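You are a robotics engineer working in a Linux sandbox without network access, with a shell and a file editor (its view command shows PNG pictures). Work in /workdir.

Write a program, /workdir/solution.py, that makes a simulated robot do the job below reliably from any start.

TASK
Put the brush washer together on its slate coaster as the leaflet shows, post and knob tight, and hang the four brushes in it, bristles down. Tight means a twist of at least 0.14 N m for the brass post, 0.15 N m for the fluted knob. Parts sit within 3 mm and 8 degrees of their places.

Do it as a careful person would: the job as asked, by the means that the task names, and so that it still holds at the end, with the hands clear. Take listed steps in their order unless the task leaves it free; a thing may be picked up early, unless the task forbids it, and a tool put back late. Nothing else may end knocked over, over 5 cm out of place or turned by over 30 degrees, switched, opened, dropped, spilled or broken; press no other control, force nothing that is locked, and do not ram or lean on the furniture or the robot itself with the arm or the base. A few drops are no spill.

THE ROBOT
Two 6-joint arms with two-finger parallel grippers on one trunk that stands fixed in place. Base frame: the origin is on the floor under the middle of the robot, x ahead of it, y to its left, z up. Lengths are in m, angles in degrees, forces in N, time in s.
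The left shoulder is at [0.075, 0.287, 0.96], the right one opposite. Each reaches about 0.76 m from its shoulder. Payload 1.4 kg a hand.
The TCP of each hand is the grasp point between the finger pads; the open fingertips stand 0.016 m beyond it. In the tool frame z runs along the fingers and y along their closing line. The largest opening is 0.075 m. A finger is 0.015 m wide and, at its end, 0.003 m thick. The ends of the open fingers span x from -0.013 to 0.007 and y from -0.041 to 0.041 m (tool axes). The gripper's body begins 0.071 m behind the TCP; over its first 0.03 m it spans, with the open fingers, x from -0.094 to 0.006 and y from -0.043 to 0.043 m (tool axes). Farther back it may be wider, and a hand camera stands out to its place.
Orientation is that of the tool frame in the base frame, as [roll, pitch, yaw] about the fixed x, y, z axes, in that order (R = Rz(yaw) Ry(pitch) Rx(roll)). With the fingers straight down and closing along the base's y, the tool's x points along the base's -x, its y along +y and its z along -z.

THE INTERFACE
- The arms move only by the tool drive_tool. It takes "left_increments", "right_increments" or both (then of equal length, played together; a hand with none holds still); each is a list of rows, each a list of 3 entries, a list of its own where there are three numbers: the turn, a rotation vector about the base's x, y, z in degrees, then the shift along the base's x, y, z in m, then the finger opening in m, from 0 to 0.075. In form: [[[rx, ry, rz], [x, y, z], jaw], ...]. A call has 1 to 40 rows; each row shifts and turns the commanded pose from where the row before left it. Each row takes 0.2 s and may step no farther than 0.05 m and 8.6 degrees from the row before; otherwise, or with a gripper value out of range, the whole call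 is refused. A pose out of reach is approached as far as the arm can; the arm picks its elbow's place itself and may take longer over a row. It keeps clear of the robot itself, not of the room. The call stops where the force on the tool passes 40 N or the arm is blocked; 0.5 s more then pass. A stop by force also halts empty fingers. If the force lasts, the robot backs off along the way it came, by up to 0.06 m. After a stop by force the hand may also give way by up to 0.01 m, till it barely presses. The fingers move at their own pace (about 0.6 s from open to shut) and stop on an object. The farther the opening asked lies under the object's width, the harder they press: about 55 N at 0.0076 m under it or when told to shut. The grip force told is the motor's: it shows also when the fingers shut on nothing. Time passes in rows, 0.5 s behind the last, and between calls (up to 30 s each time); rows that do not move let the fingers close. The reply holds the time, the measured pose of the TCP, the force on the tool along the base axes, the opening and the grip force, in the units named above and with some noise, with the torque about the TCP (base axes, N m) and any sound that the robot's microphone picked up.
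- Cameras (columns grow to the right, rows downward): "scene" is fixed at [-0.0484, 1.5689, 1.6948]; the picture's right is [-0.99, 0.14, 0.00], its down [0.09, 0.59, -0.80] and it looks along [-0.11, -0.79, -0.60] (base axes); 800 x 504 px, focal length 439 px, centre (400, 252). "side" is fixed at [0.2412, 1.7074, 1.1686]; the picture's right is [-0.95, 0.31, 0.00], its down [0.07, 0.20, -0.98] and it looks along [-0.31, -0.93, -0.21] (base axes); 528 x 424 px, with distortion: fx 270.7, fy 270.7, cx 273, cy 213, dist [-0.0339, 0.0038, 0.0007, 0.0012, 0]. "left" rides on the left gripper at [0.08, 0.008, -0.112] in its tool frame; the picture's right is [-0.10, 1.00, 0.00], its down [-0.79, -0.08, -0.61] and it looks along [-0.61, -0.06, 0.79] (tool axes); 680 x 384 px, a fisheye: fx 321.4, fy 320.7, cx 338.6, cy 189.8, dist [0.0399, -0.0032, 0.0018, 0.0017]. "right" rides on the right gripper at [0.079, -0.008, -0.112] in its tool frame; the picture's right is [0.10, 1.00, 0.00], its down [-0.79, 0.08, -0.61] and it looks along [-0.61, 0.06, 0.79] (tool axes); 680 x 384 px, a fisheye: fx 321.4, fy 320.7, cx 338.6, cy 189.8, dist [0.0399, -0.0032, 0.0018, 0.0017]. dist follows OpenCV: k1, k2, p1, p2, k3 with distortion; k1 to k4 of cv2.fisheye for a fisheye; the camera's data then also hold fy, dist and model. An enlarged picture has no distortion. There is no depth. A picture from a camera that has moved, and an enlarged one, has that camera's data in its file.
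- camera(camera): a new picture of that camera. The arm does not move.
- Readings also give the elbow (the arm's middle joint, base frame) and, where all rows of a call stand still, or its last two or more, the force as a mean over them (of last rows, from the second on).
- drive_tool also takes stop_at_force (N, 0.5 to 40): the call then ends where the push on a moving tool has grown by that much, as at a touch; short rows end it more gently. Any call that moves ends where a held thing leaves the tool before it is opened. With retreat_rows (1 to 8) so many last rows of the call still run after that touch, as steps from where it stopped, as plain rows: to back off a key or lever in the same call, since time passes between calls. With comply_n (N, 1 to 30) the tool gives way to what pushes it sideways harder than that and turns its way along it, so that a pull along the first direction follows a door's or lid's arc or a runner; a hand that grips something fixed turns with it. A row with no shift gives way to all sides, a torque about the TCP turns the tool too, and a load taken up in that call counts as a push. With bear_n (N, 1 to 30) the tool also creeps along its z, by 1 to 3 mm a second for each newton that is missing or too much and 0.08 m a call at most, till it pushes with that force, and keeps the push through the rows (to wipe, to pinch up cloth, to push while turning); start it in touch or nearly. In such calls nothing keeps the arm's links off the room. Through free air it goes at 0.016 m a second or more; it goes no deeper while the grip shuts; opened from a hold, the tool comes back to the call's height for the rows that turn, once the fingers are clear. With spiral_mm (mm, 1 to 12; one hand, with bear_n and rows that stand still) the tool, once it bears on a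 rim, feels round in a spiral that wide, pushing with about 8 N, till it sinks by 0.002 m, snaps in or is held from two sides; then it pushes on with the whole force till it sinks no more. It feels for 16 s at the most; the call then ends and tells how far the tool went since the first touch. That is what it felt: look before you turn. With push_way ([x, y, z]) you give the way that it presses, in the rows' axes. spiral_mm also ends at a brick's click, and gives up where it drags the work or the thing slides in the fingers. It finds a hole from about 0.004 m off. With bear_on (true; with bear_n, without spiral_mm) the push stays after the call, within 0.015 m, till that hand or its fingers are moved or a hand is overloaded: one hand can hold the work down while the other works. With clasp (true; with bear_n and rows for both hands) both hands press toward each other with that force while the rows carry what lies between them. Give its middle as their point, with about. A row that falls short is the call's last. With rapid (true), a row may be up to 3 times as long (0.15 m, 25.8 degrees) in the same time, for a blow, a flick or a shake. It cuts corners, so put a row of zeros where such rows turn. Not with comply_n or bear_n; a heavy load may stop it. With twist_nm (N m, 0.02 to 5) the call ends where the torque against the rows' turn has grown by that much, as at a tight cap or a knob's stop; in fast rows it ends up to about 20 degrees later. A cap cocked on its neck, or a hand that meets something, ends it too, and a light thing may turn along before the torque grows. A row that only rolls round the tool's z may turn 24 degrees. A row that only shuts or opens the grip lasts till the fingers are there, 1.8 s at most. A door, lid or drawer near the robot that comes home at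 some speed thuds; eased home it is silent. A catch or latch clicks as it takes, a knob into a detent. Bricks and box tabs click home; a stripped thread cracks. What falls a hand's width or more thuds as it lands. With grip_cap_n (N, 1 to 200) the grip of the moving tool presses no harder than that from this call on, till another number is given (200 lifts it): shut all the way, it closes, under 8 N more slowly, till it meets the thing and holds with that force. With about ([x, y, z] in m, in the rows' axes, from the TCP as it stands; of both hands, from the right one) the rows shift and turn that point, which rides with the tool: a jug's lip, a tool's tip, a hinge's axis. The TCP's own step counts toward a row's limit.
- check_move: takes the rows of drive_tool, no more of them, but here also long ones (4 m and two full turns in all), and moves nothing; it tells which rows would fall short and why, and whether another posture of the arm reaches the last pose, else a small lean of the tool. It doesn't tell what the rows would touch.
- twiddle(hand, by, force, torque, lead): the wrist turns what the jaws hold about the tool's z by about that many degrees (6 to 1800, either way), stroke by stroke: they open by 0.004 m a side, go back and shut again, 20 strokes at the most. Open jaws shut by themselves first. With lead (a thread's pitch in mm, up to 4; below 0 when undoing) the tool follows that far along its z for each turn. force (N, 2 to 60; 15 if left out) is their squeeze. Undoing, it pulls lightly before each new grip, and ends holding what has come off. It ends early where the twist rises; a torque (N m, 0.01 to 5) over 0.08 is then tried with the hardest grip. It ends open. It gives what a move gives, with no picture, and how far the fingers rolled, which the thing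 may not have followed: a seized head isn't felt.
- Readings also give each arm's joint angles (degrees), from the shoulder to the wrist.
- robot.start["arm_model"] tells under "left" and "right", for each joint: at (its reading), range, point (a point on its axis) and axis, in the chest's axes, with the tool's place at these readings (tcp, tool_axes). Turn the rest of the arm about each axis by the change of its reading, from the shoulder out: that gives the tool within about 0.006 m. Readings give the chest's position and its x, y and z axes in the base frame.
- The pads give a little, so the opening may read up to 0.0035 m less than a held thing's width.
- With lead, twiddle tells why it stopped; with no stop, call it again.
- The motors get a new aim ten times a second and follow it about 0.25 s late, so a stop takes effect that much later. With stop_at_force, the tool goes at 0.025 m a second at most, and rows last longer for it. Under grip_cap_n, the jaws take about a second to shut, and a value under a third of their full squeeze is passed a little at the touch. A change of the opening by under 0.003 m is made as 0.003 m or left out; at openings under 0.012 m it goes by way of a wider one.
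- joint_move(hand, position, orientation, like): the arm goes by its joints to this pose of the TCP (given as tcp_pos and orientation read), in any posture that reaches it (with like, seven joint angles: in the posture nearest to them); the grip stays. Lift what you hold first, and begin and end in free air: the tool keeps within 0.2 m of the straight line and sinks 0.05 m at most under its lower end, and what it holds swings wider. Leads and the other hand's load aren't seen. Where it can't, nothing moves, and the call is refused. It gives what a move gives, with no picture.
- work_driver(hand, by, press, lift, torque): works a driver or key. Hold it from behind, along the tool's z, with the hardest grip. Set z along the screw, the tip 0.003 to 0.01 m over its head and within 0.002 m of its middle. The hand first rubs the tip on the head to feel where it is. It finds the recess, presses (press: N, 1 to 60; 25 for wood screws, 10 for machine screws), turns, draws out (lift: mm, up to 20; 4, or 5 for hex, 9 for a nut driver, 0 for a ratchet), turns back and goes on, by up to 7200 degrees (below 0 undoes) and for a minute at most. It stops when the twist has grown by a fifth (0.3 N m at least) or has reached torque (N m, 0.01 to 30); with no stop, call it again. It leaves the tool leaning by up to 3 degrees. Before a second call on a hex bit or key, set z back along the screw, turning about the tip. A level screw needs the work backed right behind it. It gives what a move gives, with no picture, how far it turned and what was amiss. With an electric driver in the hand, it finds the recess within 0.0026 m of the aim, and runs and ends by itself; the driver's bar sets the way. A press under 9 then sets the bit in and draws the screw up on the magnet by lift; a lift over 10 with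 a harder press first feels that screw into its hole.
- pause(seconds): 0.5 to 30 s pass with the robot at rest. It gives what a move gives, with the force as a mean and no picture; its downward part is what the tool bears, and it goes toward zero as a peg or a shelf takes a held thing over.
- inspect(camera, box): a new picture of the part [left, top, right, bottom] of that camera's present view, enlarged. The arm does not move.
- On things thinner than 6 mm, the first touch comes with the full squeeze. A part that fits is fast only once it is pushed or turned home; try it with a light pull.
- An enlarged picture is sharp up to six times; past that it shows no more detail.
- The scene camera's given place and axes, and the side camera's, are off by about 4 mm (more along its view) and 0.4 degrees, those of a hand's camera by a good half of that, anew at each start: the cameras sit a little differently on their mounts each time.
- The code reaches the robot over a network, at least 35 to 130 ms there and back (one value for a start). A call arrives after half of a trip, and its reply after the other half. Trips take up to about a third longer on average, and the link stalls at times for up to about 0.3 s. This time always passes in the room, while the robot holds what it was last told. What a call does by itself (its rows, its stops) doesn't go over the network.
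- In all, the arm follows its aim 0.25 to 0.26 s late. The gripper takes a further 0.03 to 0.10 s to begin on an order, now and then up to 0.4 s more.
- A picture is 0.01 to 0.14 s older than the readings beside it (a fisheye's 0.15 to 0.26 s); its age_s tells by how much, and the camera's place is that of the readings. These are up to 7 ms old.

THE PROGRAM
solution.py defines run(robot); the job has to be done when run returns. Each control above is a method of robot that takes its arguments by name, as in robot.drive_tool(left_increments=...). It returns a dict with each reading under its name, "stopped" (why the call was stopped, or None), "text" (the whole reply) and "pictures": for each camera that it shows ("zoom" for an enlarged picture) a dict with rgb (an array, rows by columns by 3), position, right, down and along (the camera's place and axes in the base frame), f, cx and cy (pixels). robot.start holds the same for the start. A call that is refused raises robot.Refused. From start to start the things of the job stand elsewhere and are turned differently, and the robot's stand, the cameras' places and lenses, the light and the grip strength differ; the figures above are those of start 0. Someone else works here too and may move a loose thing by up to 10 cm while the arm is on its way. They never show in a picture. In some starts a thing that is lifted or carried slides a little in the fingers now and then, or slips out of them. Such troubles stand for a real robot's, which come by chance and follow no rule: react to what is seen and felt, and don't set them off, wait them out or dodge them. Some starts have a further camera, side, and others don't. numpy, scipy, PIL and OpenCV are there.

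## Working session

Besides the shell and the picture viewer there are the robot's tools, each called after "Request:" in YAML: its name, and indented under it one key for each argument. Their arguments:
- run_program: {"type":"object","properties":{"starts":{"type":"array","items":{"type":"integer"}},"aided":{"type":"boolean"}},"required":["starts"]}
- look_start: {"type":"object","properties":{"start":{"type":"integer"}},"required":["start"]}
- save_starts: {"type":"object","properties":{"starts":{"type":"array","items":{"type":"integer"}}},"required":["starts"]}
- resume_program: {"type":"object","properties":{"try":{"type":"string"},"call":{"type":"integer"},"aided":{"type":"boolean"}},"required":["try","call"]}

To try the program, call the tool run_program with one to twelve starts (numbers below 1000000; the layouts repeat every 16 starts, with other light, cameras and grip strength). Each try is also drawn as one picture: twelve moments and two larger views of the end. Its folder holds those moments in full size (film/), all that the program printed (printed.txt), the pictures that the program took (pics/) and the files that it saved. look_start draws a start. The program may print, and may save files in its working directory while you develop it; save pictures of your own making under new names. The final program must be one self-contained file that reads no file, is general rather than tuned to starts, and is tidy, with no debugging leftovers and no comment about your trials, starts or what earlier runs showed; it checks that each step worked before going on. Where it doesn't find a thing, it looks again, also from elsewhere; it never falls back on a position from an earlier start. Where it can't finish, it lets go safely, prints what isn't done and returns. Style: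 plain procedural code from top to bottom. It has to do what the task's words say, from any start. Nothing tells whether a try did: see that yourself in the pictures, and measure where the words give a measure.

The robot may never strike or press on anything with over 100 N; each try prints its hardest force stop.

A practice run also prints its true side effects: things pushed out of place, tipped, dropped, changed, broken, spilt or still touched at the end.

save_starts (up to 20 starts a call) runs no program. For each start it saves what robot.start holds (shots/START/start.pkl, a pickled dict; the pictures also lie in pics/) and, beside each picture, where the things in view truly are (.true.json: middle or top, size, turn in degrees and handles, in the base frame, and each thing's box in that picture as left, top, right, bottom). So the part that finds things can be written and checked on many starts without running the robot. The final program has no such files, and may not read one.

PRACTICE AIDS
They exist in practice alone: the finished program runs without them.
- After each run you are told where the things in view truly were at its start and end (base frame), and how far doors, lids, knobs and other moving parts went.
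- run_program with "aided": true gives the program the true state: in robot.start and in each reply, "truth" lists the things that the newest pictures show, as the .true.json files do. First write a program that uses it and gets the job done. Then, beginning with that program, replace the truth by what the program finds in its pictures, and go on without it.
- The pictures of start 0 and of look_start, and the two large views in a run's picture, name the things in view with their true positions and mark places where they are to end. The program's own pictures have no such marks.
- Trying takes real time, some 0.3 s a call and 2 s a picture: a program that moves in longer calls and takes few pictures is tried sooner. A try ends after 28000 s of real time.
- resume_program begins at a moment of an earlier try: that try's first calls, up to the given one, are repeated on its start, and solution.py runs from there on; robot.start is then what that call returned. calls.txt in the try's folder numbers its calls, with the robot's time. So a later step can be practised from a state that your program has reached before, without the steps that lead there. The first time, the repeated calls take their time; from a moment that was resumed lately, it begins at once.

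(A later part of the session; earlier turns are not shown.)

```bash
cd /workdir && cat src/62_placing.py src/70_screwing.py src/80_main.py
```

```text
# ---------------------------------------------------------------- taking and putting down

def in_hand(hand, name):
    """Takes a part to be gripped, and so to lie midway between the pads."""
    THINGS[name]["resting"] = pose(name)[:3, :3]
    attach(name, hand)
    at = THINGS[name]["at"]
    point = apply(at, inv(at)[2, 3] * UP)
    at = shift(y=-point[1]) @ turn_about(point, swing(at[:3, 2], at[:3, 2] * [1, 0, 1])) @ at
    put(name, hand, at @ frame(rz(wrap(heading(at[1]), 60) * (name == "post"))), np.zeros(6))
    loosen(name, spread([0.5, 1.5, 0.5], [1.2, 0.3, 1.2]), pose(hand))
    S[hand]["holds"] = name


def gripping(hand, name):
    return -5 < S[hand]["width"] / MM - GRIP[kind(name)][0] < 3


def check_hold(hand, name):
    """Measures how a part sits in the fingers, where it may have slid."""
    for slide in (1, 3):
        loosen(name, slide * SLIDE, pose(hand))
        if gripping(hand, name) and look(hand, name):
            return
    raise Trouble("the %s is not in the hand as it should be" % name)


def confirm(hand, name):
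    """Makes sure that a part is still where it was."""
    loosen(name, spread([0, 0, 1], [0.5, 0.5, 0]), frame(p=pose(name)[:3, 3]))
    if not look(hand, name):
        THINGS[name]["lost"] = True
        raise Trouble("the %s is not where it was" % name)


def lift_clear(hand, name, height):
    """Raises a held part by so much, or as far as it takes to get it off the washer."""
    sideways, upward, _ = miss(name)
    move(hand, shift(z=max(height, (entry(name) - upward + 0.02) * (sideways < 0.07))) @ pose(hand), step=0.012)


def pick(hand, name, lean, spin):
    travel(hand, [grip_pose(name, pose(name), lean, spin) @ shift(z=-0.06)], opening(name))
    confirm(hand, name)
    T = grip_pose(name, pose(name), lean, spin)
    if slack(hand, T) < 0 or clearance(hand, T, opening(name), surroundings(hand, [name])) < -0.003:
        raise Trouble("the %s can't be taken as planned" % name)
    move(hand, T @ shift(z=-0.014))
    confirm(hand, name)
    settle(hand, grip_pose(name, pose(name), lean, spin), 1.2 * MM)
    set_jaw(hand, 0)
    log("gripped", name, S[hand]["width"], logo(inv(grip_pose(name, pose(name), lean, spin)) @ pose(hand)) * ([57.3] * 3 + [1000] * 3))  # dev
    if not gripping(hand, name):
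        set_jaw(hand, opening(name))
        THINGS[name]["lost"] = True
        raise Trouble("the fingers missed the " + name)
    in_hand(hand, name)
    lift_clear(hand, name, 0.04)
    check_hold(hand, name)


def let_go(hand, name):
    set_jaw(hand, (GRIP[kind(name)][0] + 10) * MM)
    S[hand]["holds"] = None
    attach(name, None)
    move(hand, withdrawn(pose(hand)))


def set_down(hand, name, at):
    """Puts a held part on the table."""
    def over(height):
        return shift(z=height) @ off_table(name, at @ inv(pose(name)) @ pose(hand))

    travel(hand, [over(0.035)])
    loosen(name, SLIDE, pose(hand))
    look(hand, name)
    move(hand, over(0.01))
    for height in (0.003, -0.001, -0.003):
        nudge(hand, (over(height) - pose(hand))[:3, 3], rotvec(over(0)[:3, :3] @ pose(hand)[:3, :3].T))
    drive(hand, [], (GRIP[kind(name)][0] + 4) * MM, rest=6)
    let_go(hand, name)
    put(name, None, on_table(name, at[:3, :3], *apply(pose(name), GRIP[kind(name)][3] * MM * UP)[:2]), spread(2.5, 3))
    confirm(hand, name)


def put_aside(hand, name):
    """Puts a held part on a free spot of the table, resting as it did before."""
    spots = free_spots(hand, name, THINGS[name]["resting"], inv(pose(name)) @ pose(hand))
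    if not spots:
        raise Trouble("no room to put the %s down" % name)
    set_down(hand, name, spots[0][1])


def fetch(name):
    """Takes a part in a grip that will do for putting it in its place, by way of the table if need be."""
    for _ in range(3):
        gives = give_costs(name)
        direct = plan_carry(name, pose(name), gives)
        relay = plan_relay(name, gives) if cost(direct) > 4 else direct
        log("plan", name, direct, relay[:4])  # dev
        if cost(min(direct, relay, key=cost)) == np.inf:
            break
        if cost(direct) <= cost(relay):
            return pick(direct[1], name, *direct[2:])
        pick(relay[1], name, *relay[2:4])
        set_down(relay[1], name, relay[4])
    THINGS[name]["lost"] = True
    raise Trouble("no way to carry the " + name)


# ---------------------------------------------------------------- putting parts together

def miss(name):
    """How far a part is from its place: sideways (a brush at its collar), upward and in degrees."""
    off = inv(seat(name)) @ pose(name)
    collar = np.clip(0.071 - off[2, 3], 0, 0.071) * (kind(name) == "brush")
    return norm(apply(off, collar * UP)[:2]), off[2, 3], angle(off[:3, 2], UP)


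def look_at_joint(eye, name):
    """Measures a part together with what it goes on; tells whether the part was seen."""
    below = LANDMARKS[kind(name)]
    if THINGS[name]["on"] in SIDE:
        loosen(name, 0.1 * SLIDE, pose(THINGS[name]["on"]))
    pic = take_picture(eye, np.concatenate([extent(part, 3) for part in (name, below[below[0] == "post"])]))
    seen = measure_parts(eye, pic, [name] + below)
    if not set(seen) & set(below):
        THINGS["coaster"]["lost"] = True
        raise Trouble("the coaster is not where it was")
    return name in seen and ("holder" in seen or name not in BRUSHES)


def look_at_held(eye, name):
    if not look_at_joint(eye, name):
        raise Trouble("the %s is not to be seen over its place" % name)


def side_views(eye, name):
    """Poses from which a free hand sees the tip of a held brush and its ring: those across the best, and the best."""
    ring, room, options = seat(name, entry(name))[:3, 3], surroundings(eye), []
    room["arm"] = np.concatenate([room["arm"], room["arm"] - [0, 0, 0.09, 0]])
    points = np.array([ring + rz(a) @ vec(0.007, 0, z) for a in range(0, 360, 45) for z in (0, 0.002, 0.04)])
    for awkward, T in views(eye, ring, 45, room):
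        view = inv(T @ THINGS["camera " + eye]["at"])
        scene = {other: view @ pose(other) for other in STEPS + ["fingers " + OTHER[eye]] if other != name}
        options.append((awkward + 8 * (1 - unhidden(apply(view, points), scene, 0.3).mean()), T,
                        unit((ring - inv(view)[:3, 3]) * [1, 1, 0])))
    if not options:
        raise Trouble("the other hand has no view of the ring")
    best = sorted(options, key=cost)
    across = sorted(options, key=lambda option: cost(option) + 8 * (option[2] @ best[0][2]) ** 2)
    log("views %.1f %.1f apart %.0f" % (best[0][0], across[0][0], angle(best[0][2], across[0][2])), best[0][1][:3, 3], across[0][1][:3, 3])  # dev
    return across, best


def step_to(hand, name, lift):
    """Moves a held part upright over its place, to so far above it."""
    now, goal = pose(name), seat(name, lift)
    spin = rotvec(swing(now[:3, 2], goal[:3, 2]))
    nudge(hand, (goal - now)[:3, 3], spin * (norm(spin) > np.radians(0.5)), now[:3, 3])
    off = inv(seat(name)) @ pose(name)  # dev
    log("   step", "%.1f" % (lift / MM), off[:3, 3] / MM, "%.1f" % miss(name)[2], "lag", (S[hand]["aim"] - S[hand]["read"])[:3, 3] / MM, S["reply"][hand + "_ft_force"])  # dev


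def line_up(hand, eye, name):
    """Brings a held part to just over where it enters."""
    within = (1.5 if kind(name) in ("brush", "pot") else 0.9) * MM
    for lifts in ((0.012, 0.008), (0.005, 0.003), (0.002,), (0.002,), (0.002,), ()):
        look_at_held(eye, name)
        if len(lifts) < 2 and miss(name)[0] < within:
            return
        for lift in lifts:
            step_to(hand, name, entry(name) + lift)


def lower_to(hand, eye, name, lift):
    """Lets a held part down, pressing only lightly; tells whether it got there."""
    for _ in range(3):
        step_to(hand, name, lift)
        if miss(name)[1] < lift + 0.0015:
            break
    loosen("pot" if name != "pot" else "coaster", spread(0, [0.3, 0.3, 0]))
    look_at_held(eye, name)
    log("   lowered", "%.1f" % (lift / MM), np.array(miss(name)) * [1000, 1000, 1])  # dev
    return miss(name)[1] < lift + (0.005 if lift > release(name) + 0.005 and lift < entry(name) - 0.008 else 0.0028)


def insert(hand, eye, name):
    """Lines a part up and lets it down into its place, anew as long as it meets an edge; tells whether it went in."""
    first, last = entry(name) - 0.0045, release(name) - 0.001
    for _ in range(6):
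        line_up(hand, eye, name)
        hover = S[hand]["aim"]
        lifts = np.linspace(first, last, 1 + int(np.ceil((first - last - 0.001) / 0.025)))
        if all(lower_to(hand, eye, name, lift) and miss(name)[0] < 0.004 for lift in lifts):
            return True
        drive(hand, [shift(z=0.012) @ hover], step=0.012)
    return False


def take_as_seated(name, lift=0.0):
    on = SEAT[kind(name)][0]
    turn = heading((inv(pose(on)) @ pose(name))[:3, 0])
    play = {"pot": 0.8, "sieve": 0.4, "holder": 0.4, "brush": 1.0}.get(kind(name), 0.1)
    put(name, on, inv(pose(on)) @ seat(name, lift) @ frame(rz(turn)),
        spread([0.2, 0.2, 2 * (name in SYMMETRY)], [play, play, 0.2 + lift / MM / 4]))


def check_seat(eye, name):
    """Tells whether a part that was let go sits in its place; if not, it counts as loose or as lost."""
    before, top = pose(name), release(name) * (name in THREADED)
    lift = float(np.clip(miss(name)[1], 0, top))
    take_as_seated(name, lift)
    loosen(name, spread([1.5, 1.5, 0], [1, 1, 1.5]), seat(name, 0.071 * (kind(name) == "brush")))
    THINGS[name]["lost"] = False
    seen = look_at_joint(eye, name)
    sideways, upward, tilt = miss(name)
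    log("placed", name, seen, np.array(miss(name)) * [1000, 1000, 1])  # dev
    if seen and sideways < 0.006 and upward < top + 0.0028 and tilt < 7:
        take_as_seated(name, lift)
        return True
    put(name, None, pose(name) if seen else before, spread(3, 3))
    THINGS[name]["lost"] = not seen
    return False


def put_in(hand, name):
    """Puts a held part in its place, or on its thread."""
    awkward, over = best_give(hand, name, inv(pose(name)) @ pose(hand), surroundings(hand, [name], other_arm=False))
    if awkward == np.inf:
        put_aside(hand, name)
        raise Trouble("the %s could not be put in with that grip" % name)
    travel(hand, [over])
    check_hold(hand, name)
    eye = OTHER[hand] if kind(name) == "brush" else hand
    for options in side_views(eye, name) if eye != hand else []:
        travel(eye, [option[1] for option in options[:5]], 0.075, may_park=False)
        look_at_held(eye, name)
        step_to(hand, name, entry(name) + 0.015)
    if not insert(hand, eye, name):
        put_aside(hand, name)
        raise Trouble("the %s does not go in" % name)
    let_go(hand, name)
    if not check_seat(eye, name):
        THINGS[name]["lost"] = True
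        raise Trouble("the %s does not sit in its place" % name)


def choose_ring(name):
    """Gives a brush the free ring that would be hardest to get at once the others are taken."""
    taken = [THINGS[other]["ring"] for other in BRUSHES if THINGS[other]["on"] == "holder"]
    hand = min(SIDE, key=lambda side: norm(pose(name)[:3, 3] - arm_base(side)))
    room, places, hardness = surroundings(hand, [name], other_arm=False), {}, {}
    for ring in set(range(4)) - set(taken):
        THINGS[name]["ring"] = ring
        places[ring] = seat(name)
    for ring in places:
        THINGS[name]["ring"] = ring
        things = {**room["things"], **{"brush in %d" % other: at for other, at in places.items() if other != ring}}
        hardness[ring] = sum(min(9, cost(best_give(hand, name, grasp(name, lean, 0), dict(room, things=things))))
                             for lean in (65, 85))
    THINGS[name]["ring"] = max(hardness, key=hardness.get)
    log("rings", hardness)  # dev


# ---------------------------------------------------------------- screwing

THREADED = ("post", "knob")
PITCH = 1.25 * MM
GIVE = vec(0.72, 0.8, 0.9, 6.1, 6.1, 5.9)
LIGHT, FIRM = 2.5, 19.0


def wrench(name, lean, yaw):
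    """The tool's pose for turning a part that stands on its thread."""
    return frame(p=pose(name)[:3, 3] - 3 * MM * (name == "knob") * UP) @ grasp(name, lean, yaw)


def turning_jaw(name):
    return (GRIP[name][0] + 15) * MM


def pressing(hand, T, push):
    """The command that makes the soft joints (GIVE: degrees per N m) push straight down with the tool at T."""
    read = reading_for(hand, T)
    q = joints(hand, read)
    points, axes, nominal = chain(hand, q)
    torques = (np.cross(apply(nominal, 0.005 * UP) - points, -push * UP) * axes).sum(1)
    return chain(hand, q + GIVE * torques)[2] @ inv(nominal) @ read


def can_turn(hand, name, T, push, room):
    if slack(hand, T) < 6 or clearance(hand, T, turning_jaw(name), room) < 0.004:
        return False
    command = pressing(hand, T, push)
    return slack(hand, command) > 6 and gap_to_trunk(hand_balls(command, 0.03)) > 0.003


def plan_strokes(name, push, span):
    """The hand, the part, the lean, and the headings (up to span apart) between which it can be turned."""
    options = []
    for hand, lean in itertools.product(SIDE, (0, 10, 20, 30, 40)):
        room = surroundings(hand, [name], other_arm=False)
        middle = azimuth(hand, pose(name)[:3, 3])
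        yaws = np.array([yaw for yaw in middle + np.arange(-100, 101, 10)
                         if can_turn(hand, name, wrench(name, lean, yaw), push, room)])
        run = max(np.split(yaws, np.flatnonzero(np.diff(yaws) > 11) + 1), key=len)
        if len(run) > 4:
            width = min(span, run[-1] - run[0])
            centre = np.clip(middle, run[0] + width / 2, run[-1] - width / 2)
            near = norm((pose(hand) - pose(name))[:3, 3]) < 0.12
            free = slack(hand, withdrawn(wrench(name, lean, centre)))
            if free > 5:
                options.append((abs(lean - 12) + 3 * max(0, 20 - free) - width / 2 - 8 * near,
                                hand, name, lean, centre - width / 2, centre + width / 2))
    if not options:
        raise Trouble("no way to turn the " + name)
    log("strokes", min(options))  # dev
    return min(options)[1:]


def yaw_of(hand):
    return heading(pose(hand)[:3, 1]) - 90


def sweep(hand, name, lean, start, end, step, push=0.0, **options):
    """Swings the hand round the part's axis."""
    yaws = np.linspace(start, end, int(abs(end - start) / step) + 2)[1:]
    drive(hand, [pressing(hand, wrench(name, lean, yaw), push) for yaw in yaws], turn=step + 0.3, step=0.05, **options)


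def look_at_thread(hand, name):
    if not look_at_joint(hand, name):
        THINGS[name]["lost"] = True
        raise Trouble("the %s is not to be seen on its thread" % name)


def approach_thread(hand, name, lean, low, high):
    travel(hand, [withdrawn(wrench(name, lean, (low + high) / 2))], turning_jaw(name))
    look_at_thread(hand, name)
    move(hand, wrench(name, lean, (low + high) / 2))


def leave_thread(hand, name, lean, low, high):
    sweep(hand, name, lean, low, (low + high) / 2, 8)
    move(hand, withdrawn(pose(hand)))


def stroke(hand, name, lean, low, high, push):
    """Grips the part near the heading high and turns it toward low; gives the turn and the twist that was felt."""
    spare = (high - heading(pose(name)[:3, 0]) + 38) % 60 - 8
    start = high - (spare if name == "post" and high - spare - low > 40 else 0)
    sweep(hand, name, lean, start + wrap(yaw_of(hand) - start + 90) - 90, start, 20, rapid=True, rest=1)
    look_at_thread(hand, name)
    settle(hand, wrench(name, lean, start), 1.3 * MM, height=2, tries=3)
    set_jaw(hand, 0)
    yaw, twists = start, []
    try:
        if not gripping(hand, name):
            raise Trouble("the fingers missed the " + name)
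        ramp = [push] if push == LIGHT else np.linspace(push / 4, push, 4)
        drive(hand, [pressing(hand, wrench(name, lean, start), part) for part in ramp], step=0.012)
        for end in np.linspace(start, low, 2 if push == LIGHT else 6)[1:]:
            sweep(hand, name, lean, yaw, end, 8 if push == LIGHT else 5, push)
            yaw = end
            twists.append(S["reply"][hand + "_wrist_torque"][2])
    finally:
        if push > LIGHT:
            drive(hand, [pressing(hand, wrench(name, lean, yaw), push * k / 4) for k in (3, 2, 1, 0)], step=0.012)
        set_jaw(hand, turning_jaw(name))
    turn = (start - yaw_of(hand) + 30) % 360 - 30
    sunk = min(max(miss(name)[1], 0), turn / 360 * PITCH)
    THINGS[name]["at"] = THINGS[name]["at"] @ frame(rz(-turn), (0, 0, -sunk))
    loosen(name, spread([0, 0, 4 * (name == "post")], [0, 0, 0.25]))
    loosen("pot", spread([0.05, 0.05, 0], [0.5, 0.5, 0.02]))
    loosen("coaster", spread(0, [0.3, 0.3, 0]))
    log("   stroke %.0f" % turn, "push", push, "twist", twists, "h %.2f" % (miss(name)[1] / MM), dev_turns())  # dev
    return turn, float(np.mean(twists[-3:]))


def screw_home(name):
    """Runs a part down its thread, then tightens it while pressing the pot into the coaster so that it holds."""
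    plan = plan_strokes(name, LIGHT, 190)
    approach_thread(*plan)
    left = (miss(name)[1] / PITCH + 0.1) * 360
    while left > 0 or miss(name)[1] > 0.5 * MM:
        if left < -3 * 360:
            raise Trouble("the %s does not go down its thread" % name)
        left -= max(20, stroke(*plan, LIGHT)[0])
    firm_plan = plan_strokes(name, FIRM, 130)
    if firm_plan[:3] != plan[:3]:
        leave_thread(*plan)
        approach_thread(*firm_plan)
    checkpoint(name + "down")  # dev
    if not any(stroke(*firm_plan, FIRM)[1] > 0.3 for _ in range(6)):
        raise Trouble("the %s does not get tight" % name)
    leave_thread(*firm_plan)
    look_at_thread(firm_plan[0], name)
    if miss(name)[1] > 0.0015:
        raise Trouble("the %s is tight before it is down" % name)
    take_as_seated(name)
    if name == "knob":
        measure_turn(firm_plan[0], close_up(firm_plan[0], "holder"), "holder")


# ---------------------------------------------------------------- the job

def back_away(hand):
    """After a mishap: draws a hand clear, and notes if its part has slipped out."""
    name = S[hand]["holds"]
    drive(hand, [], rest=3)
    if name and gripping(hand, name):
        return lift_clear(hand, name, 0.02 * (pose(hand)[2, 3] < 0.9))
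    if name:
        S[hand]["holds"] = None
        attach(name, None)
        THINGS[name]["lost"] = True
    if pose(hand)[2, 3] < 0.95:
        move(hand, raised(hand, withdrawn(pose(hand)), 0.88))


def find_again(name):
    """Looks for a lost part in its place if it was lost near there, and then on the table."""
    last = pose(name)[:3, 3] * [1, 1, 0] + TABLE * UP
    for slant in (30, 50) if name != "coaster" and norm((last - pose("coaster")[:3, 3])[:2]) < 0.06 else ():
        eye = watch(seat(name)[:3, 3], slant)
        if eye and (check_seat(eye, name) or known(name)):
            return
    search([name], [last])


def install(name):
    """Sees one part into its place, taking up the work again from where a mishap left it."""
    for attempt in range(8):
        try:
            for hand in SIDE if attempt else []:
                back_away(hand)
            for part in ("coaster", name):
                if THINGS[part]["lost"]:
                    find_again(part)
            if THINGS[name]["on"] is None:
                if name in BRUSHES:
                    choose_ring(name)
                fetch(name)
            if THINGS[name]["on"] in SIDE:
                put_in(THINGS[name]["on"], name)
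            checkpoint(name.replace(" ", ""))  # dev
            if name in THREADED:
                screw_home(name)
                checkpoint(name + "tight")  # dev
            return
        except (Trouble, S["robot"].Refused) as trouble:
            print("%s: %s" % (name, trouble))
            log("TROUBLE", name, trouble)  # dev
            checkpoint("trouble%d" % S["reply"]["clock"])  # dev
    raise Trouble("gave up on the " + name)


def stand_clear(hand):
    """Puts down what the hand may still hold, and takes it out of the way."""
    for step in (lambda: S[hand]["holds"] and put_aside(hand, S[hand]["holds"]), lambda: park(hand)):
        try:
            step()
        except (Trouble, S["robot"].Refused) as trouble:
            print("While clearing the %s hand: %s" % (hand, trouble))


def run(robot):
    begin(robot)
    left = list(STEPS)
    try:
        survey()
        checkpoint("survey")  # dev
        while left:
            install(left[0])
            left.pop(0)
        print("The brush washer is together and the four brushes hang in it.")
    except (Trouble, robot.Refused) as trouble:
        print("Stopped: %s. Not done: %s." % (trouble, ", ".join(left)))
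    for hand in SIDE:
        stand_clear(hand)
```

```bash
cd /workdir && cat src/90_dev.py; cat dev/drift.py; cut -c1-260 runs/030_start38/log.txt | head -60
```

```text
import pickle, time
from PIL import Image
np.set_printoptions(precision=2, suppress=True, linewidth=220)
DEV = {"n": 0, "t0": time.time(), "file": None}


def log(*a):
    if DEV["file"] is None:
        DEV["file"] = open("log.txt", "w")
    print("[%4.0f|%4.0f]" % (S.get("reply", {}).get("clock", 0), time.time() - DEV["t0"]), *a, file=DEV["file"], flush=True)


def note_text(reply):
    for line in reply["text"].splitlines():
        if not re.match(r"(clock|chest|truth|(left|right)(_| joints allow))", line):
            log("  TEXT", line[:300])


def show(hand, pic, names, result):
    DEV["n"] += 1
    img = ((pic["rgb"] / 255.) ** 0.7 * 255).astype(np.uint8).copy()
    for name in names:
        u, good = result["dev"][name]
        for p, g in zip(u, good):
            cv2.circle(img, tuple((p * 16).astype(int)), 11, (0, 255, 0) if g > .4 else (255, 0, 255), -1, cv2.LINE_AA, 4)
    Image.fromarray(img[::-1, ::-1]).save("fit%03d.jpg" % DEV["n"], quality=88)
    exp = relative(names, "camera " + hand)[0]
    log("  fit%03d" % DEV["n"], hand, "x%.1f" % (pic["f"] / 321), "sur %.0f" % result["surprise"], " | ".join(
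        "%s %.2f/%d d%.1fmm %.1fdeg" % (n, result["match"][n], len(result["dev"][n][0]), norm(a[:3, 3] - b[:3, 3]) / MM, angle(a[:3, 2], b[:3, 2]))
        for n, a, b in zip(names, exp, result["poses"])))


def truth(word, reply=None):
    return [t for t in (reply or S["robot"].start)["truth"] if word in t["name"]]


def put_truth():
    for name, word in (("coaster", "coaster"), ("pot", "pot"), ("sieve", "sieve"), ("holder", "holder"), ("knob", "knob"), ("post", "brass")):
        t = truth(word)[0]
        put(name, None, frame(rz(t["yaw"] + 30 * (name == "post")), t["centre"][:2] + [t["foot_top_z"][0]]),
            spread([1, 1, 3] if name == "post" else [.05, .05, 2 * (name == "holder")], [1, 1, .1]))
    put("block", "post", shift(z=-0.006), spread(0, 0))
    attach("block", None)
    for i, t in enumerate(truth("wash")):
        R = rz(t["yaw"] + 90) @ ry(90)
        put(BRUSHES[i], None, frame(R, np.array(t["centre"]) - R[:, 2] * 0.085), spread([1, 1, 0], 1))


WORDS = {"post": "brass", "brush": "wash", "block": "block"}
CENTRE = {"coaster": 11.5, "pot": 28, "sieve": 20, "post": 42.5, "holder": 11, "knob": 9.5, "brush": 85, "block": 12}


def against_truth(names):
    if not DEV.get("truth"):
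        return
    out = []
    for n in names:
        if kind(n) in CENTRE:
            c = apply(pose(n), [0, 0, CENTRE[kind(n)] * MM])
            ts = [t for t in DEV["truth"] if WORDS.get(kind(n), kind(n)) in t["name"]]
            if ts:
                t = min(ts, key=lambda t: norm(c - t["centre"]))
                out.append("%s %s z%.0f tilt %.0f/%s yaw %s" % (n, np.round((c - t["centre"]) / MM), t["foot_top_z"][0] / MM, angle(pose(n)[:3, 2], UP), t["tilt"], t["yaw"]))
    if out: log("         truth:", " | ".join(out))


def checkpoint(tag):
    state = {k: v for k, v in S.items() if k not in ("robot", "reply")}
    pickle.dump((state, THINGS, S["reply"]["clock"]), open("ck_%s.pkl" % tag, "wb"))
    log("CHECKPOINT", tag, "clock", S["reply"]["clock"])


def restore(robot, blob):
    import base64, zlib
    state, things, _ = pickle.loads(zlib.decompress(base64.b64decode(blob)))
    S.update(state, robot=robot, reply=robot.start)
    THINGS.update(things)
    take_reply(robot.start)


def dev_turns():
    t = {w: [x for x in S["reply"].get("truth", []) if w in x["name"]] for w in ("knob", "holder", "brass", "pot", "coaster")}
    return " ".join("%s %.0f/%d/%.0f" % (w, v[0]["yaw"], v[0]["tilt"], v[0]["foot_top_z"][0] / MM) for w, v in t.items() if v)


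def dump_case(hand, pic, names, results):
    if len(results) > 1 and pic["f"] > 400:
        DEV["case"] = DEV.get("case", 0) + 1
        log("  case%03d" % DEV["case"], names, ["/".join("%.2f" % v for v in r["match"].values()) + " s%.0f" % r["surprise"] for r in results])
        if DEV["case"] < 60:
            state = {k: v for k, v in S.items() if k not in ("robot", "reply", "bare")}
            pickle.dump((state, THINGS, hand, {k: v for k, v in pic.items() if k not in ("log", "field")}, names, DEV.get("truth")), open("case%03d.pkl" % DEV["case"], "wb"))


def dev_leaflet(hand, poses):
    for t in (DEV.get("truth") or []) + S["reply"].get("truth", []):
        if t["name"] == "leaflet": DEV["leaflet"] = t
    t = DEV.get("leaflet")
    if t:
        d = rz(wrap(t["yaw"] + 90, 180))[:, 0]
        up = d * 0.5 + UP * 0.866
        B = frame(np.stack([up, np.cross(np.cross(up, rz(90) @ d), up), np.cross(up, rz(90) @ d)], 1), np.array(t["centre"]) * [1, 1, 0] - 0.0965 * d + TABLE * UP + 0.15 * up)
        gap = 1
        for T in poses[::2] + poses[-1:]:
            balls = hand_balls(true_tool(hand, T)[0], S[hand]["jaw"])
            q = np.maximum(abs(apply(inv(B), balls[:, :3])) - [0.15, 0.21, 0.002], 0)
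            gap = min(gap, (np.linalg.norm(q, axis=1) - balls[:, 3]).min())
        if gap < min(0.03, DEV.get("leaf_gap", 1) - 0.002):
            DEV["leaf_gap"] = gap
            log("LEAFLET gap %.0f mm" % (gap / MM), hand, poses[-1][:3, 3])
def note_text(reply):
    h = "right"
    log("   call", "lag", ((S[h]["aim"] - S[h]["read"])[:3, 3] / MM).round(1), (joints(h, S[h]["aim"]) - joints(h, S[h]["read"])).round(1), reply[h + "_ft_force"], reply[h + "_wrist_torque"], reply[h + "_gripper_width"], [l for l in reply["text"].splitlines() if not re.match(r"(clock|chest|truth|(left|right)_)", l)])


def run(robot):
    restore(robot, BLOB)
    plan = plan_strokes("knob", FIRM, 130)
    for _ in range(2):
        stroke(*plan, FIRM)
    leave_thread(*plan)
[ 476|1126] strokes (-71.0, 'right', 'knob', 10, np.float64(-50.78507154276345), np.float64(79.21492845723655))
[ 479|1130]    call lag [ -2.1   3.7 -12.3] [ 0.5 -0.   2.9 -3.  -0.1  0.2] [-0.2, -1.2, 0.5] [-0.03, -0.03, 0.0] 0.0414 ["right joints allow a turn about the tool's z of: [190.0, -50.0]"]
[ 479|1132]   fit001 right x3.0 sur 2 knob 0.85/315 d0.5mm 0.0deg | pot 0.89/652 d0.3mm 0.0deg | coaster 0.91/418 d0.2mm 0.0deg
[ 479|1132]          truth: knob [-6.  4. -0.] z874 tilt 0/0 yaw 29.0 | pot [-6.  4.  0.] z756 tilt 0/0 yaw 175.0 | coaster [-6.  4.  0.] z740 tilt 0/0 yaw -4.0
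[ 481|1135]    call lag [ -2.5   4.6 -14. ] [ 0.7  0.3  2.8 -3.2 -0.   0.7] [1.5, 0.1, 0.6] [-0.04, 0.0, 0.02] 0.0414 ["right joints allow a turn about the tool's z of: [190.0, -50.0]"]
[ 482|1138]    call lag [ -2.2   4.8 -14.1] [ 0.7  0.4  2.7 -3.1 -0.   0.6] [0.8, 0.9, 0.0] [-0.03, -0.02, 0.05] 0.0258 ["right joints allow a turn about the tool's z of: [190.0, -50.0]"]
[ 484|1146]    call lag [-34.7  -1.9 -56.1] [ 0.4  5.2  5.4 -1.  -1.5  0.5] [0.9, 1.2, 15.8] [-0.18, -0.23, 0.03] 0.0258 ["right joints allow a turn about the tool's z of: [190.0, -50.0]"]
[ 486|1153]    call lag [-33.9  -5.  -55.9] [ 0.1  5.3  5.2 -0.8 -0.9  0.7] [-0.9, -0.4, 15.1] [0.02, 0.04, 0.07] 0.0258 ["right joints allow a turn about the tool's z of: [160.0, -80.0]"]
[ 487|1160]    call lag [-34.3  -5.5 -55.9] [ 0.3  5.3  5.3 -0.7 -0.2  1. ] [1.0, 0.9, 14.3] [-0.11, -0.01, 0.08] 0.0258 ["right joints allow a turn about the tool's z of: [130.0, -110.0]"]
[ 489|1167]    call lag [-33.7  -7.2 -55.9] [ 0.2  5.2  5.4 -0.8  0.4  0.6] [-1.2, -0.5, 13.6] [0.01, -0.12, 0.11] 0.0258 ["right joints allow a turn about the tool's z of: [100.0, -130.0]"]
[ 491|1174]    call lag [-34.1  -8.6 -55.8] [ 0.3  5.4  5.  -0.3  1.1  0.4] [2.7, 0.6, 16.1] [0.15, 0.07, 0.09] 0.0258 ["right joints allow a turn about the tool's z of: [80.0, -160.0]"]
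[ 493|1179]    call lag [-34.2  -9.8 -55.7] [ 0.2  5.2  5.3 -0.3  1.5  1.3] [-1.7, -0.8, 13.7] [0.27, -0.23, 0.17] 0.0258 ["right joints allow a turn about the tool's z of: [50.0, -190.0]"]
[ 495|1183]    call lag [-0.3  1.1 -4.1] [ 0.3 -0.9  2.3 -2.5  0.4  0.1] [-5.3, -0.4, -2.8] [-0.01, -0.03, -0.03] 0.0258 ["right joints allow a turn about the tool's z of: [50.0, -190.0]"]
[ 496|1185]    call lag [-2.3  0.5 -8.3] [ 0.3 -0.9  3.3 -3.1  0.4  0.1] [1.4, 0.6, -0.6] [0.08, -0.05, 0.02] 0.0407 ["right joints allow a turn about the tool's z of: [50.0, -190.0]"]
[ 496|1185]    stroke 130 push 19.0 twist [0.07, 0.08, 0.11, 0.09, 0.17] h -0.00 knob -101/0/874 holder 45/0/852 brass -168/0/800 pot 175/0/756 coaster -4/0/740
[ 498|1187]    call lag [ -2.9   4.2 -14.1] [ 0.6  0.   3.2 -3.2 -0.1  0. ] [6.1, 2.1, -0.2] [-0.11, 0.08, -0.07] 0.0407 ["right joints allow a turn about the tool's z of: [190.0, -50.0]"]
[ 498|1189]   fit002 right x3.0 sur 6 knob 0.89/314 d1.6mm 0.2deg | pot 0.91/640 d1.5mm 0.3deg | coaster 0.87/435 d0.6mm 0.2deg
[ 498|1189]          truth: knob [-6.  4.  0.] z874 tilt 0/0 yaw -101.0 | pot [-6.  4.  0.] z756 tilt 0/0 yaw 175.0 | coaster [-6.  4.  0.] z740 tilt 0/0 yaw -4.0
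[ 499|1190]    call lag [ -3.4   3.1 -18. ] [ 0.6  0.6  3.2 -3.5  0.1  0.5] [3.9, 0.5, 1.5] [-0.03, 0.07, 0.01] 0.0407 ["right joints allow a turn about the tool's z of: [190.0, -50.0]"]
[ 500|1191]    call lag [ -4.1   2.6 -18.3] [ 0.5  0.5  3.5 -3.6  0.1  0.5] [2.1, 1.1, 1.1] [0.0, 0.0, 0.01] 0.0407 ["right joints allow a turn about the tool's z of: [190.0, -50.0]"]
[ 501|1194]    call lag [ -3.5   2.4 -17.7] [ 0.5  0.4  3.5 -3.8  0.1  0.4] [-2.1, -0.8, 0.9] [-0.04, -0.08, 0.05] 0.0258 ["right joints allow a turn about the tool's z of: [190.0, -50.0]"]
[ 503|1199]    call lag [-35.3  -3.8 -54.7] [ 0.3  4.9  5.6 -0.9 -1.3  0.5] [2.5, 1.9, 17.6] [0.13, -0.41, -0.02] 0.0258 ["right joints allow a turn about the tool's z of: [190.0, -50.0]"]
[ 505|1203]    call lag [-34.9  -5.3 -54.5] [ 0.   5.   5.3 -0.8 -0.7  2.5] [-2.6, 0.5, 16.0] [-0.19, -0.17, 0.32] 0.0258 ["right joints allow a turn about the tool's z of: [160.0, -80.0]"]
[ 507|1208]    call lag [-34.2  -5.4 -53.4] [ 0.2  4.6  5.7 -1.1 -0.4  1.5] [-4.3, 0.3, 11.3] [-0.11, -0.13, 0.2] 0.0255 ["right joints allow a turn about the tool's z of: [130.0, -110.0]"]
[ 509|1215]    call lag [-34.6  -6.9 -53.3] [ 0.1  5.   5.1 -0.2  0.5  2.6] [1.7, 0.5, 13.7] [0.15, -0.16, 0.29] 0.0243 ["right joints allow a turn about the tool's z of: [100.0, -130.0]"]
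[ 510|1221]    call lag [-34.3  -8.2 -53.3] [ 0.2  4.9  5.1 -0.   1.2  2.4] [-3.0, -0.4, 13.2] [0.33, -0.13, 0.3] 0.0243 ["right joints allow a turn about the tool's z of: [80.0, -160.0]"]
[ 512|1227]    call lag [-34.5 -10.8 -53.1] [ 0.1  4.8  5.4 -0.   1.6  2. ] [-5.9, -2.7, 10.8] [0.43, -0.44, 0.42] 0.0243 ["right joints allow a turn about the tool's z of: [50.0, -190.0]"]
[ 514|1234]    call lag [ 0.2  2.3 -5.8] [ 0.4 -0.9  2.9 -3.2  0.2  0.1] [-3.1, -1.3, -6.3] [0.01, -0.04, -0.01] 0.0243 ["right joints allow a turn about the tool's z of: [50.0, -190.0]"]
[ 516|1236]    call lag [-1.8  1.8 -7.4] [ 0.3 -0.9  3.2 -3.1  0.2  0.1] [6.3, 2.2, -1.5] [0.0, 0.0, -0.01] 0.0414 ["right joints allow a turn about the tool's z of: [50.0, -190.0]"]
[ 516|1236]    stroke 130 push 19.0 twist [0.32, 0.2, 0.29, 0.3, 0.42] h -0.07 knob 153/0/874 holder -51/0/852 brass 98/0/800 pot 82/0/756 coaster -4/0/740
[ 518|1239]    call lag [ -3.4   2.8 -13.2] [ 0.5 -0.   3.1 -2.9 -0.   0. ] [7.9, 0.5, 1.1] [-0.07, 0.03, -0.08] 0.0414 ["right joints allow a turn about the tool's z of: [120.0, -120.0]"]
[ 519|1240]    call lag [ -2.3   2.2 -16.6] [ 0.3 -1.   5.4 -4.4 -0.   0.4] [-6.5, -1.6, -3.8] [-0.01, -0.11, 0.0] 0.0414 ["right joints allow a turn about the tool's z of: [120.0, -120.0]"]
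```

```bash
cd /workdir && grep -E "step|stroke|plan |TROUBLE|TEXT|CHECK" runs/029_start38/log.txt | cut -c1-170 | awk 'NR<=110'
```

```text
[  50| 168] CHECKPOINT survey clock 50.5
[  50| 169] plan pot (np.float64(0.12495227463533622), 'right', 15, np.float64(57.46788170492785)) (np.float64(0.12495227463533622), 'right', 15, np.float64(57.4678817049
[  66| 205]    step 19.0 [-0.81  0.36 20.02] 0.3 lag [ 4.21 -0.83  2.73] [-0.5, 0.7, -0.9]
[  66| 206]    step 15.0 [ 0.87  0.34 15.46] 0.2 lag [ 3.53 -1.19  2.42] [0.8, 0.7, -0.2]
[  67| 211]    step 12.0 [ 0.14  0.48 10.91] 0.1 lag [ 3.4  -1.04  3.01] [0.7, -0.2, -1.3]
[  68| 212]    step 10.0 [ 0.14  0.38 10.91] 0.1 lag [ 3.26 -1.42  2.11] [0.8, -0.9, -0.6]
[  69| 217]    step 2.5 [-0.52  0.31  2.46] 0.0 lag [ 4.04 -1.88  1.98] [3.5, 0.2, -0.5]
[  70| 223]    step -1.0 [ 0.77 -0.59  0.17] 0.1 lag [ 3.29 -0.38  0.5 ] [0.6, -0.2, -0.6]
[  73| 235] CHECKPOINT pot clock 72.9
[  73| 235] plan sieve (np.float64(0.2917457055757009), 'right', 20, np.float64(400.5537912177387)) (np.float64(0.2917457055757009), 'right', 20, np.float64(400.553791217
[  94| 283]    step 64.0 [-0.56  1.59 67.07] 0.4 lag [ 1.31  0.85 -1.59] [-2.6, -1.3, 0.0]
[  95| 285]    step 60.0 [ 0.3  -0.15 59.85] 0.4 lag [ 1.29  1.13 -1.36] [0.3, -0.7, 0.9]
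[  96| 290]    step 57.0 [ 0.13  0.53 57.51] 0.4 lag [ 0.62  0.85 -2.16] [-0.6, -1.0, -0.5]
[  97| 291]    step 55.0 [-0.07 -1.15 52.95] 0.3 lag [ 1.46  1.57 -0.07] [1.0, 0.9, 0.5]
[  98| 296]    step 54.0 [-0.68 -0.53 53.01] 0.3 lag [2.61 1.58 0.73] [-2.9, -0.6, -0.6]
[  99| 300]    step 54.0 [-0.35  0.41 53.45] 0.3 lag [2.88 1.19 1.09] [-2.5, -0.1, -1.1]
[ 100| 304]    step 47.5 [ 0.72  1.59 49.01] 0.3 lag [ 1.01  0.68 -1.1 ] [-0.1, 0.5, 0.7]
[ 101| 306]    step 47.5 [-1.1  -0.41 45.77] 0.2 lag [1.99 0.16 0.69] [-4.2, -1.3, 0.0]
[ 102| 311]    step 23.3 [ 0.47  0.14 24.89] 0.3 lag [ 1.61  0.81 -1.03] [-1.3, 0.3, 0.4]
[ 103| 313]    step 23.3 [ 0.49  0.43 23.09] 0.3 lag [ 0.98  0.85 -0.87] [-0.6, 0.3, 0.6]
[ 105| 319]    step -1.0 [ 1.16 -0.12  0.08] 0.3 lag [ 0.69  1.73 -1.91] [0.8, 0.0, 1.0]
[ 107| 333] CHECKPOINT sieve clock 107.1
[ 107| 333] plan post (np.float64(1.8401186013754487), 'right', 50, 30) (np.float64(1.8401186013754487), 'right', 50, 30)
[ 125| 376]    step 23.0 [ 1.1   1.18 26.92] 0.6 lag [4.53 3.49 5.52] [-0.8, 0.4, -0.3]
[ 126| 377]    step 19.0 [-0.35  0.53 18.44] 0.2 lag [4.73 2.84 6.24] [0.6, 0.5, 1.4]
[ 127| 381]    step 16.0 [ 0.16  0.04 16.33] 0.2 lag [4.63 3.27 5.7 ] [0.5, 0.0, 0.3]
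[ 128| 382]    step 14.0 [ 0.36  1.   14.23] 0.3 lag [3.8  2.85 5.47] [0.2, -0.2, 1.4]
[ 129| 387]    step 13.0 [ 0.16 -0.96 12.35] 0.2 lag [4.13 3.67 6.17] [1.1, -0.3, -0.8]
[ 130| 391]    step 13.0 [-0.72 -0.83 11.93] 0.1 lag [5.22 3.75 7.16] [-0.1, -1.6, 0.1]
[ 131| 395]    step 13.0 [-0.31 -0.35 12.31] 0.1 lag [5.68 3.61 7.66] [-3.1, -1.4, -0.5]
[ 132| 401]    step 6.5 [-0.07  0.54  7.61] 0.3 lag [5.36 2.96 6.42] [-4.7, -1.3, 2.2]
[ 133| 407]    step 4.0 [-0.11  0.41  4.93] 0.3 lag [5.25 2.47 5.58] [-6.1, -3.1, 1.3]
[ 135| 417] CHECKPOINT post clock 135.4
[ 135| 417] strokes (-101.0, 'right', 'post', 10, np.float64(-80.98071806424073), np.float64(109.01928193575927))
[ 151| 450]    stroke 156 push 2.5 twist [0.12] h 4.44 knob 98/0/740 holder -81/0/740 brass 100/0/804 pot -145/0/756 coaster -4/0/740
[ 165| 481]    stroke 180 push 2.5 twist [0.1] h 3.76 knob 98/0/740 holder -81/0/740 brass -80/0/804 pot -146/0/756 coaster -4/0/740
[ 177| 512]    stroke 180 push 2.5 twist [0.1] h 3.17 knob 98/0/740 holder -81/0/740 brass 100/0/803 pot -147/0/756 coaster -4/0/740
[ 188| 542]    stroke 180 push 2.5 twist [0.07] h 2.52 knob 98/0/740 holder -81/0/740 brass -81/0/803 pot -148/0/756 coaster -4/0/740
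[ 202| 576]    stroke 181 push 2.5 twist [0.13] h 1.90 knob 98/0/740 holder -81/0/740 brass 99/0/802 pot -148/0/756 coaster -4/0/740
[ 214| 610]    stroke 180 push 2.5 twist [0.07] h 1.30 knob 98/0/740 holder -81/0/740 brass -80/0/801 pot -149/0/756 coaster -4/0/740
[ 226| 643]    stroke 180 push 2.5 twist [0.09] h 0.67 knob 98/0/740 holder -81/0/740 brass 99/0/801 pot -157/0/756 coaster -4/0/740
[ 238| 680]    stroke 180 push 2.5 twist [0.11] h 0.02 knob 98/0/740 holder -81/0/740 brass -81/0/800 pot -160/0/756 coaster -4/0/740
[ 250| 711]    stroke 180 push 2.5 twist [0.16] h 0.00 knob 98/0/740 holder -81/0/740 brass 99/0/800 pot 67/0/756 coaster -4/0/740
[ 250| 711] strokes (-71.0, 'right', 'post', 10, np.float64(-50.748798590963965), np.float64(79.25120140903603))
[ 250| 711] CHECKPOINT postdown clock 250.5
[ 269| 756]    stroke 90 push 19.0 twist [0.32, 0.42, 0.44, 0.43, 0.32] h -0.15 knob 98/0/740 holder -81/0/740 brass 12/0/800 pot -5/0/756 coaster -4/0/740
[ 272| 763] CHECKPOINT posttight clock 272.2
[ 272| 764] plan holder (np.float64(0.004268022290175742), 'right', 20, np.float64(415.9924585205051)) (np.float64(0.004268022290175742), 'right', 20, np.float64(415.9924
[ 294| 812]    step 45.0 [-0.53  0.07 44.41] 0.1 lag [ 0.31 -2.3  -3.22] [7.9, 3.6, 1.0]
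[ 294| 814]    step 41.0 [-0.35 -0.89 42.39] 0.1 lag [-0.52 -2.18 -4.63] [2.6, 1.7, 1.8]
[ 296| 819]    step 38.0 [-0.04  0.92 36.38] 0.0 lag [ 0.43 -2.06 -3.12] [3.0, 1.0, 0.4]
[ 296| 821]    step 36.0 [-0.04  0.97 36.18] 0.1 lag [ 1.33 -1.83 -3.29] [0.1, 0.1, 0.5]
[ 297| 826]    step 28.5 [-0.58 -2.77 33.92] 0.7 lag [-1.25 -1.96 -8.89] [5.3, 1.3, 0.8]
[ 298| 828]    step 28.5 [ 0.02 -0.37 28.55] 0.1 lag [-1.61 -2.21 -8.86] [0.8, -0.3, -0.1]
[ 299| 833]    step 13.8 [ 0.35  0.52 13.  ] 0.3 lag [-1.28 -2.65 -8.36] [0.5, -0.5, 2.1]
[ 301| 839]    step -1.0 [ 0.03 -0.31 -0.9 ] 0.3 lag [-1.9  -2.42 -8.96] [-0.2, 0.9, 1.5]
[ 303| 848] CHECKPOINT holder clock 303.1
[ 303| 849] plan knob (np.float64(1.740459541550907), 'right', 15, np.float64(329.35154464429183)) (np.float64(1.740459541550907), 'right', 15, np.float64(329.35154464429
[ 318| 883]    step 23.0 [-0.83 -0.01 24.15] 0.3 lag [-2.09  0.81 -7.7 ] [1.2, 0.0, 0.7]
[ 318| 884]    step 19.0 [ 0.13 -0.37 20.01] 0.1 lag [-2.35  0.63 -8.75] [1.2, -0.6, 1.4]
[ 319| 888]    step 16.0 [ 0.06 -0.07 15.29] 0.2 lag [-2.32  0.79 -8.34] [-0.4, -0.2, 2.1]
[ 320| 890]    step 14.0 [-0.    0.03 14.17] 0.2 lag [-2.27  0.82 -8.53] [-0.1, -0.7, 0.7]
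[ 322| 896]    step 6.5 [ 0.34 -0.43  6.89] 0.1 lag [-2.51  0.52 -9.24] [1.5, -0.4, 1.5]
[ 324| 906] CHECKPOINT knob clock 323.9
[ 324| 906] strokes (-101.0, 'right', 'knob', 10, np.float64(-80.7449316892452), np.float64(109.2550683107548))
[ 338| 942]    stroke 190 push 2.5 twist [0.12] h 6.77 knob -48/0/881 holder -136/0/852 brass 11/0/800 pot -6/0/756 coaster -4/0/740
[ 351| 973]    stroke 190 push 2.5 twist [0.12] h 6.12 knob 122/0/880 holder -137/0/852 brass 10/0/800 pot -7/0/756 coaster -4/0/740
[ 363|1004]    stroke 190 push 2.5 twist [0.09] h 5.54 knob -66/0/880 holder -138/0/852 brass 9/0/800 pot -8/0/756 coaster -4/0/740
[ 375|1034]    stroke 190 push 2.5 twist [0.07] h 4.86 knob 105/0/879 holder -139/0/852 brass 8/0/800 pot -9/0/756 coaster -4/0/740
[ 387|1062]    stroke 190 push 2.5 twist [0.09] h 4.26 knob -84/0/878 holder -140/0/852 brass 6/0/800 pot -10/0/756 coaster -4/0/740
[ 400|1092]    stroke 190 push 2.5 twist [0.05] h 3.57 knob 85/0/878 holder -146/0/852 brass 1/0/800 pot -16/0/756 coaster -4/0/740
[ 413|1125]    stroke 190 push 2.5 twist [0.0] h 2.98 knob -105/0/877 holder -169/0/852 brass -23/0/800 pot -40/0/756 coaster -4/0/740
[ 426|1156]    stroke 190 push 2.5 twist [0.06] h 2.36 knob 67/0/876 holder 180/0/852 brass -34/0/800 pot -51/0/756 coaster -4/0/740
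[ 438|1187]    stroke 190 push 2.5 twist [0.06] h 1.82 knob -123/0/876 holder 159/0/852 brass -55/0/800 pot -72/0/756 coaster -4/0/740
[ 451|1223]    stroke 189 push 2.5 twist [0.1] h 1.27 knob 48/0/875 holder 136/0/852 brass -77/0/800 pot -94/0/756 coaster -4/0/740
[ 464|1260]    stroke 190 push 2.5 twist [0.06] h 0.71 knob -142/0/875 holder 112/0/852 brass -102/0/800 pot -118/0/756 coaster -4/0/740
[ 476|1296]    stroke 190 push 2.5 twist [0.06] h 0.10 knob 29/0/874 holder 46/0/852 brass -168/0/800 pot 175/0/756 coaster -4/0/740
[ 476|1296] strokes (-71.0, 'right', 'knob', 10, np.float64(-50.78507154276345), np.float64(79.21492845723655))
[ 476|1296] CHECKPOINT knobdown clock 476.2
[ 496|1351]    stroke 130 push 19.0 twist [0.13, 0.03, 0.04, 0.13, 0.22] h 0.00 knob -101/0/874 holder 45/0/852 brass -168/0/800 pot 175/0/756 coaster -4/0/740
[ 515|1406]    stroke 130 push 19.0 twist [0.26, 0.23, 0.45, 0.23, 0.23] h -0.05 knob 153/0/874 holder -50/0/852 brass 99/0/800 pot 83/0/756 coaster -4/0/740
[ 519|1418] CHECKPOINT knobtight clock 519.1
[ 519|1418] plan brush 1 (np.float64(2.3458072903941654), 'right', 85, np.float64(0.008668861999566504)) (np.float64(2.3458072903941654), 'right', 85, np.float64(0.008668
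[ 528|1434] TROUBLE brush 1 the fingers missed the brush 1
[ 528|1434] CHECKPOINT trouble528 clock 528.4
[ 536|1451] plan brush 1 (np.float64(2.153421381560437), 'right', 85, np.float64(-9.981156116185452e-05)) (np.float64(2.153421381560437), 'right', 85, np.float64(-9.98115
[ 559|1494]    step 91.0 [ 0.5   0.18 90.05] 0.4 lag [ -3.81   3.48 -16.82] [1.1, 0.2, 1.3]
[ 564|1505]    step 91.0 [-0.79 -2.17 87.41] 0.6 lag [ -2.03   4.05 -13.15] [-0.8, -0.9, -0.4]
[ 565|1509]    step 88.0 [ 0.08  1.13 89.99] 0.1 lag [ -2.26   3.94 -14.88] [-1.3, -1.6, -1.0]
[ 566|1511]    step 84.0 [ 1.45  1.84 86.61] 0.1 lag [ -4.38   4.18 -17.37] [-0.1, 1.3, 4.0]
[ 567|1514]    step 81.0 [-1.64  0.96 80.65] 0.2 lag [ -4.1    2.54 -16.74] [0.3, -0.2, 2.0]
[ 568|1516]    step 79.0 [-0.06 -0.06 79.83] 0.2 lag [ -3.88   2.77 -17.49] [1.0, 1.9, -0.1]
[ 569|1520]    step 71.5 [ 0.15  0.8  70.52] 0.3 lag [ -4.12   2.75 -16.13] [-0.2, -1.2, 2.1]
[ 570|1525]    step 49.0 [ 0.89 -0.79 50.09] 0.3 lag [ -3.68   3.96 -16.9 ] [0.8, 2.0, 2.4]
[ 571|1531]    step 26.5 [ 0.09 -0.71 25.94] 0.1 lag [ -3.02   4.71 -15.93] [0.5, -0.9, 2.1]
[ 573|1536]    step 4.0 [ 2.01 -0.52  4.33] 0.2 lag [ -3.79   6.41 -16.05] [-0.8, -0.8, 1.7]
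[ 575|1546] CHECKPOINT brush1 clock 575.3
[ 575|1549] plan brush 2 (np.float64(6.486007109102348), 'right', 85, np.float64(344.97250195125156)) (np.float64(6.159376443935433), 'right', 100, np.float64(-0.02749804
[ 594|1577] TROUBLE brush 2 the fingers missed the brush 2
[ 594|1577] CHECKPOINT trouble594 clock 594.1
[ 600|1596] plan brush 2 (np.float64(5.450052933996662), 'right', 85, np.float64(344.9999895110601)) (np.float64(5.66363935406692), 'right', 95, np.float64(-1.04889398993
[ 628|1651]    step 91.0 [-0.72  0.94 94.31] 0.5 lag [ -3.69   3.74 -16.78] [4.2, 0.2, 1.9]
[ 633|1664]    step 91.0 [-1.1   0.33 90.47] 0.1 lag [ -3.01   2.35 -15.93] [-0.2, -1.0, 1.1]
[ 634|1668]    step 88.0 [-0.17 -0.75 88.75] 0.1 lag [ -2.76   2.82 -16.74] [-0.6, -0.6, 2.6]
[ 635|1670]    step 84.0 [-1.08  0.95 83.78] 0.1 lag [ -3.09   1.67 -16.59] [0.5, -0.9, 2.3]
[ 636|1673]    step 81.0 [ 0.95 -0.33 81.53] 0.2 lag [ -3.59   2.73 -17.28] [0.7, -0.1, 1.8]
[ 637|1675]    step 79.0 [-1.32 -0.03 78.47] 0.2 lag [ -2.96   1.95 -16.9 ] [0.3, 0.5, 1.8]
[ 638|1679]    step 71.5 [-1.29  0.78 71.52] 0.2 lag [ -2.61   0.62 -17.05] [0.7, -1.0, 4.4]
[ 639|1685]    step 49.0 [ 1.75  1.05 49.79] 0.2 lag [ -4.38   1.51 -18.37] [-0.4, -0.5, 1.7]
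[ 641|1691]    step 26.5 [ 2.85  0.83 27.56] 0.7 lag [ -5.61   2.99 -19.78] [-1.3, 0.1, 3.1]
```

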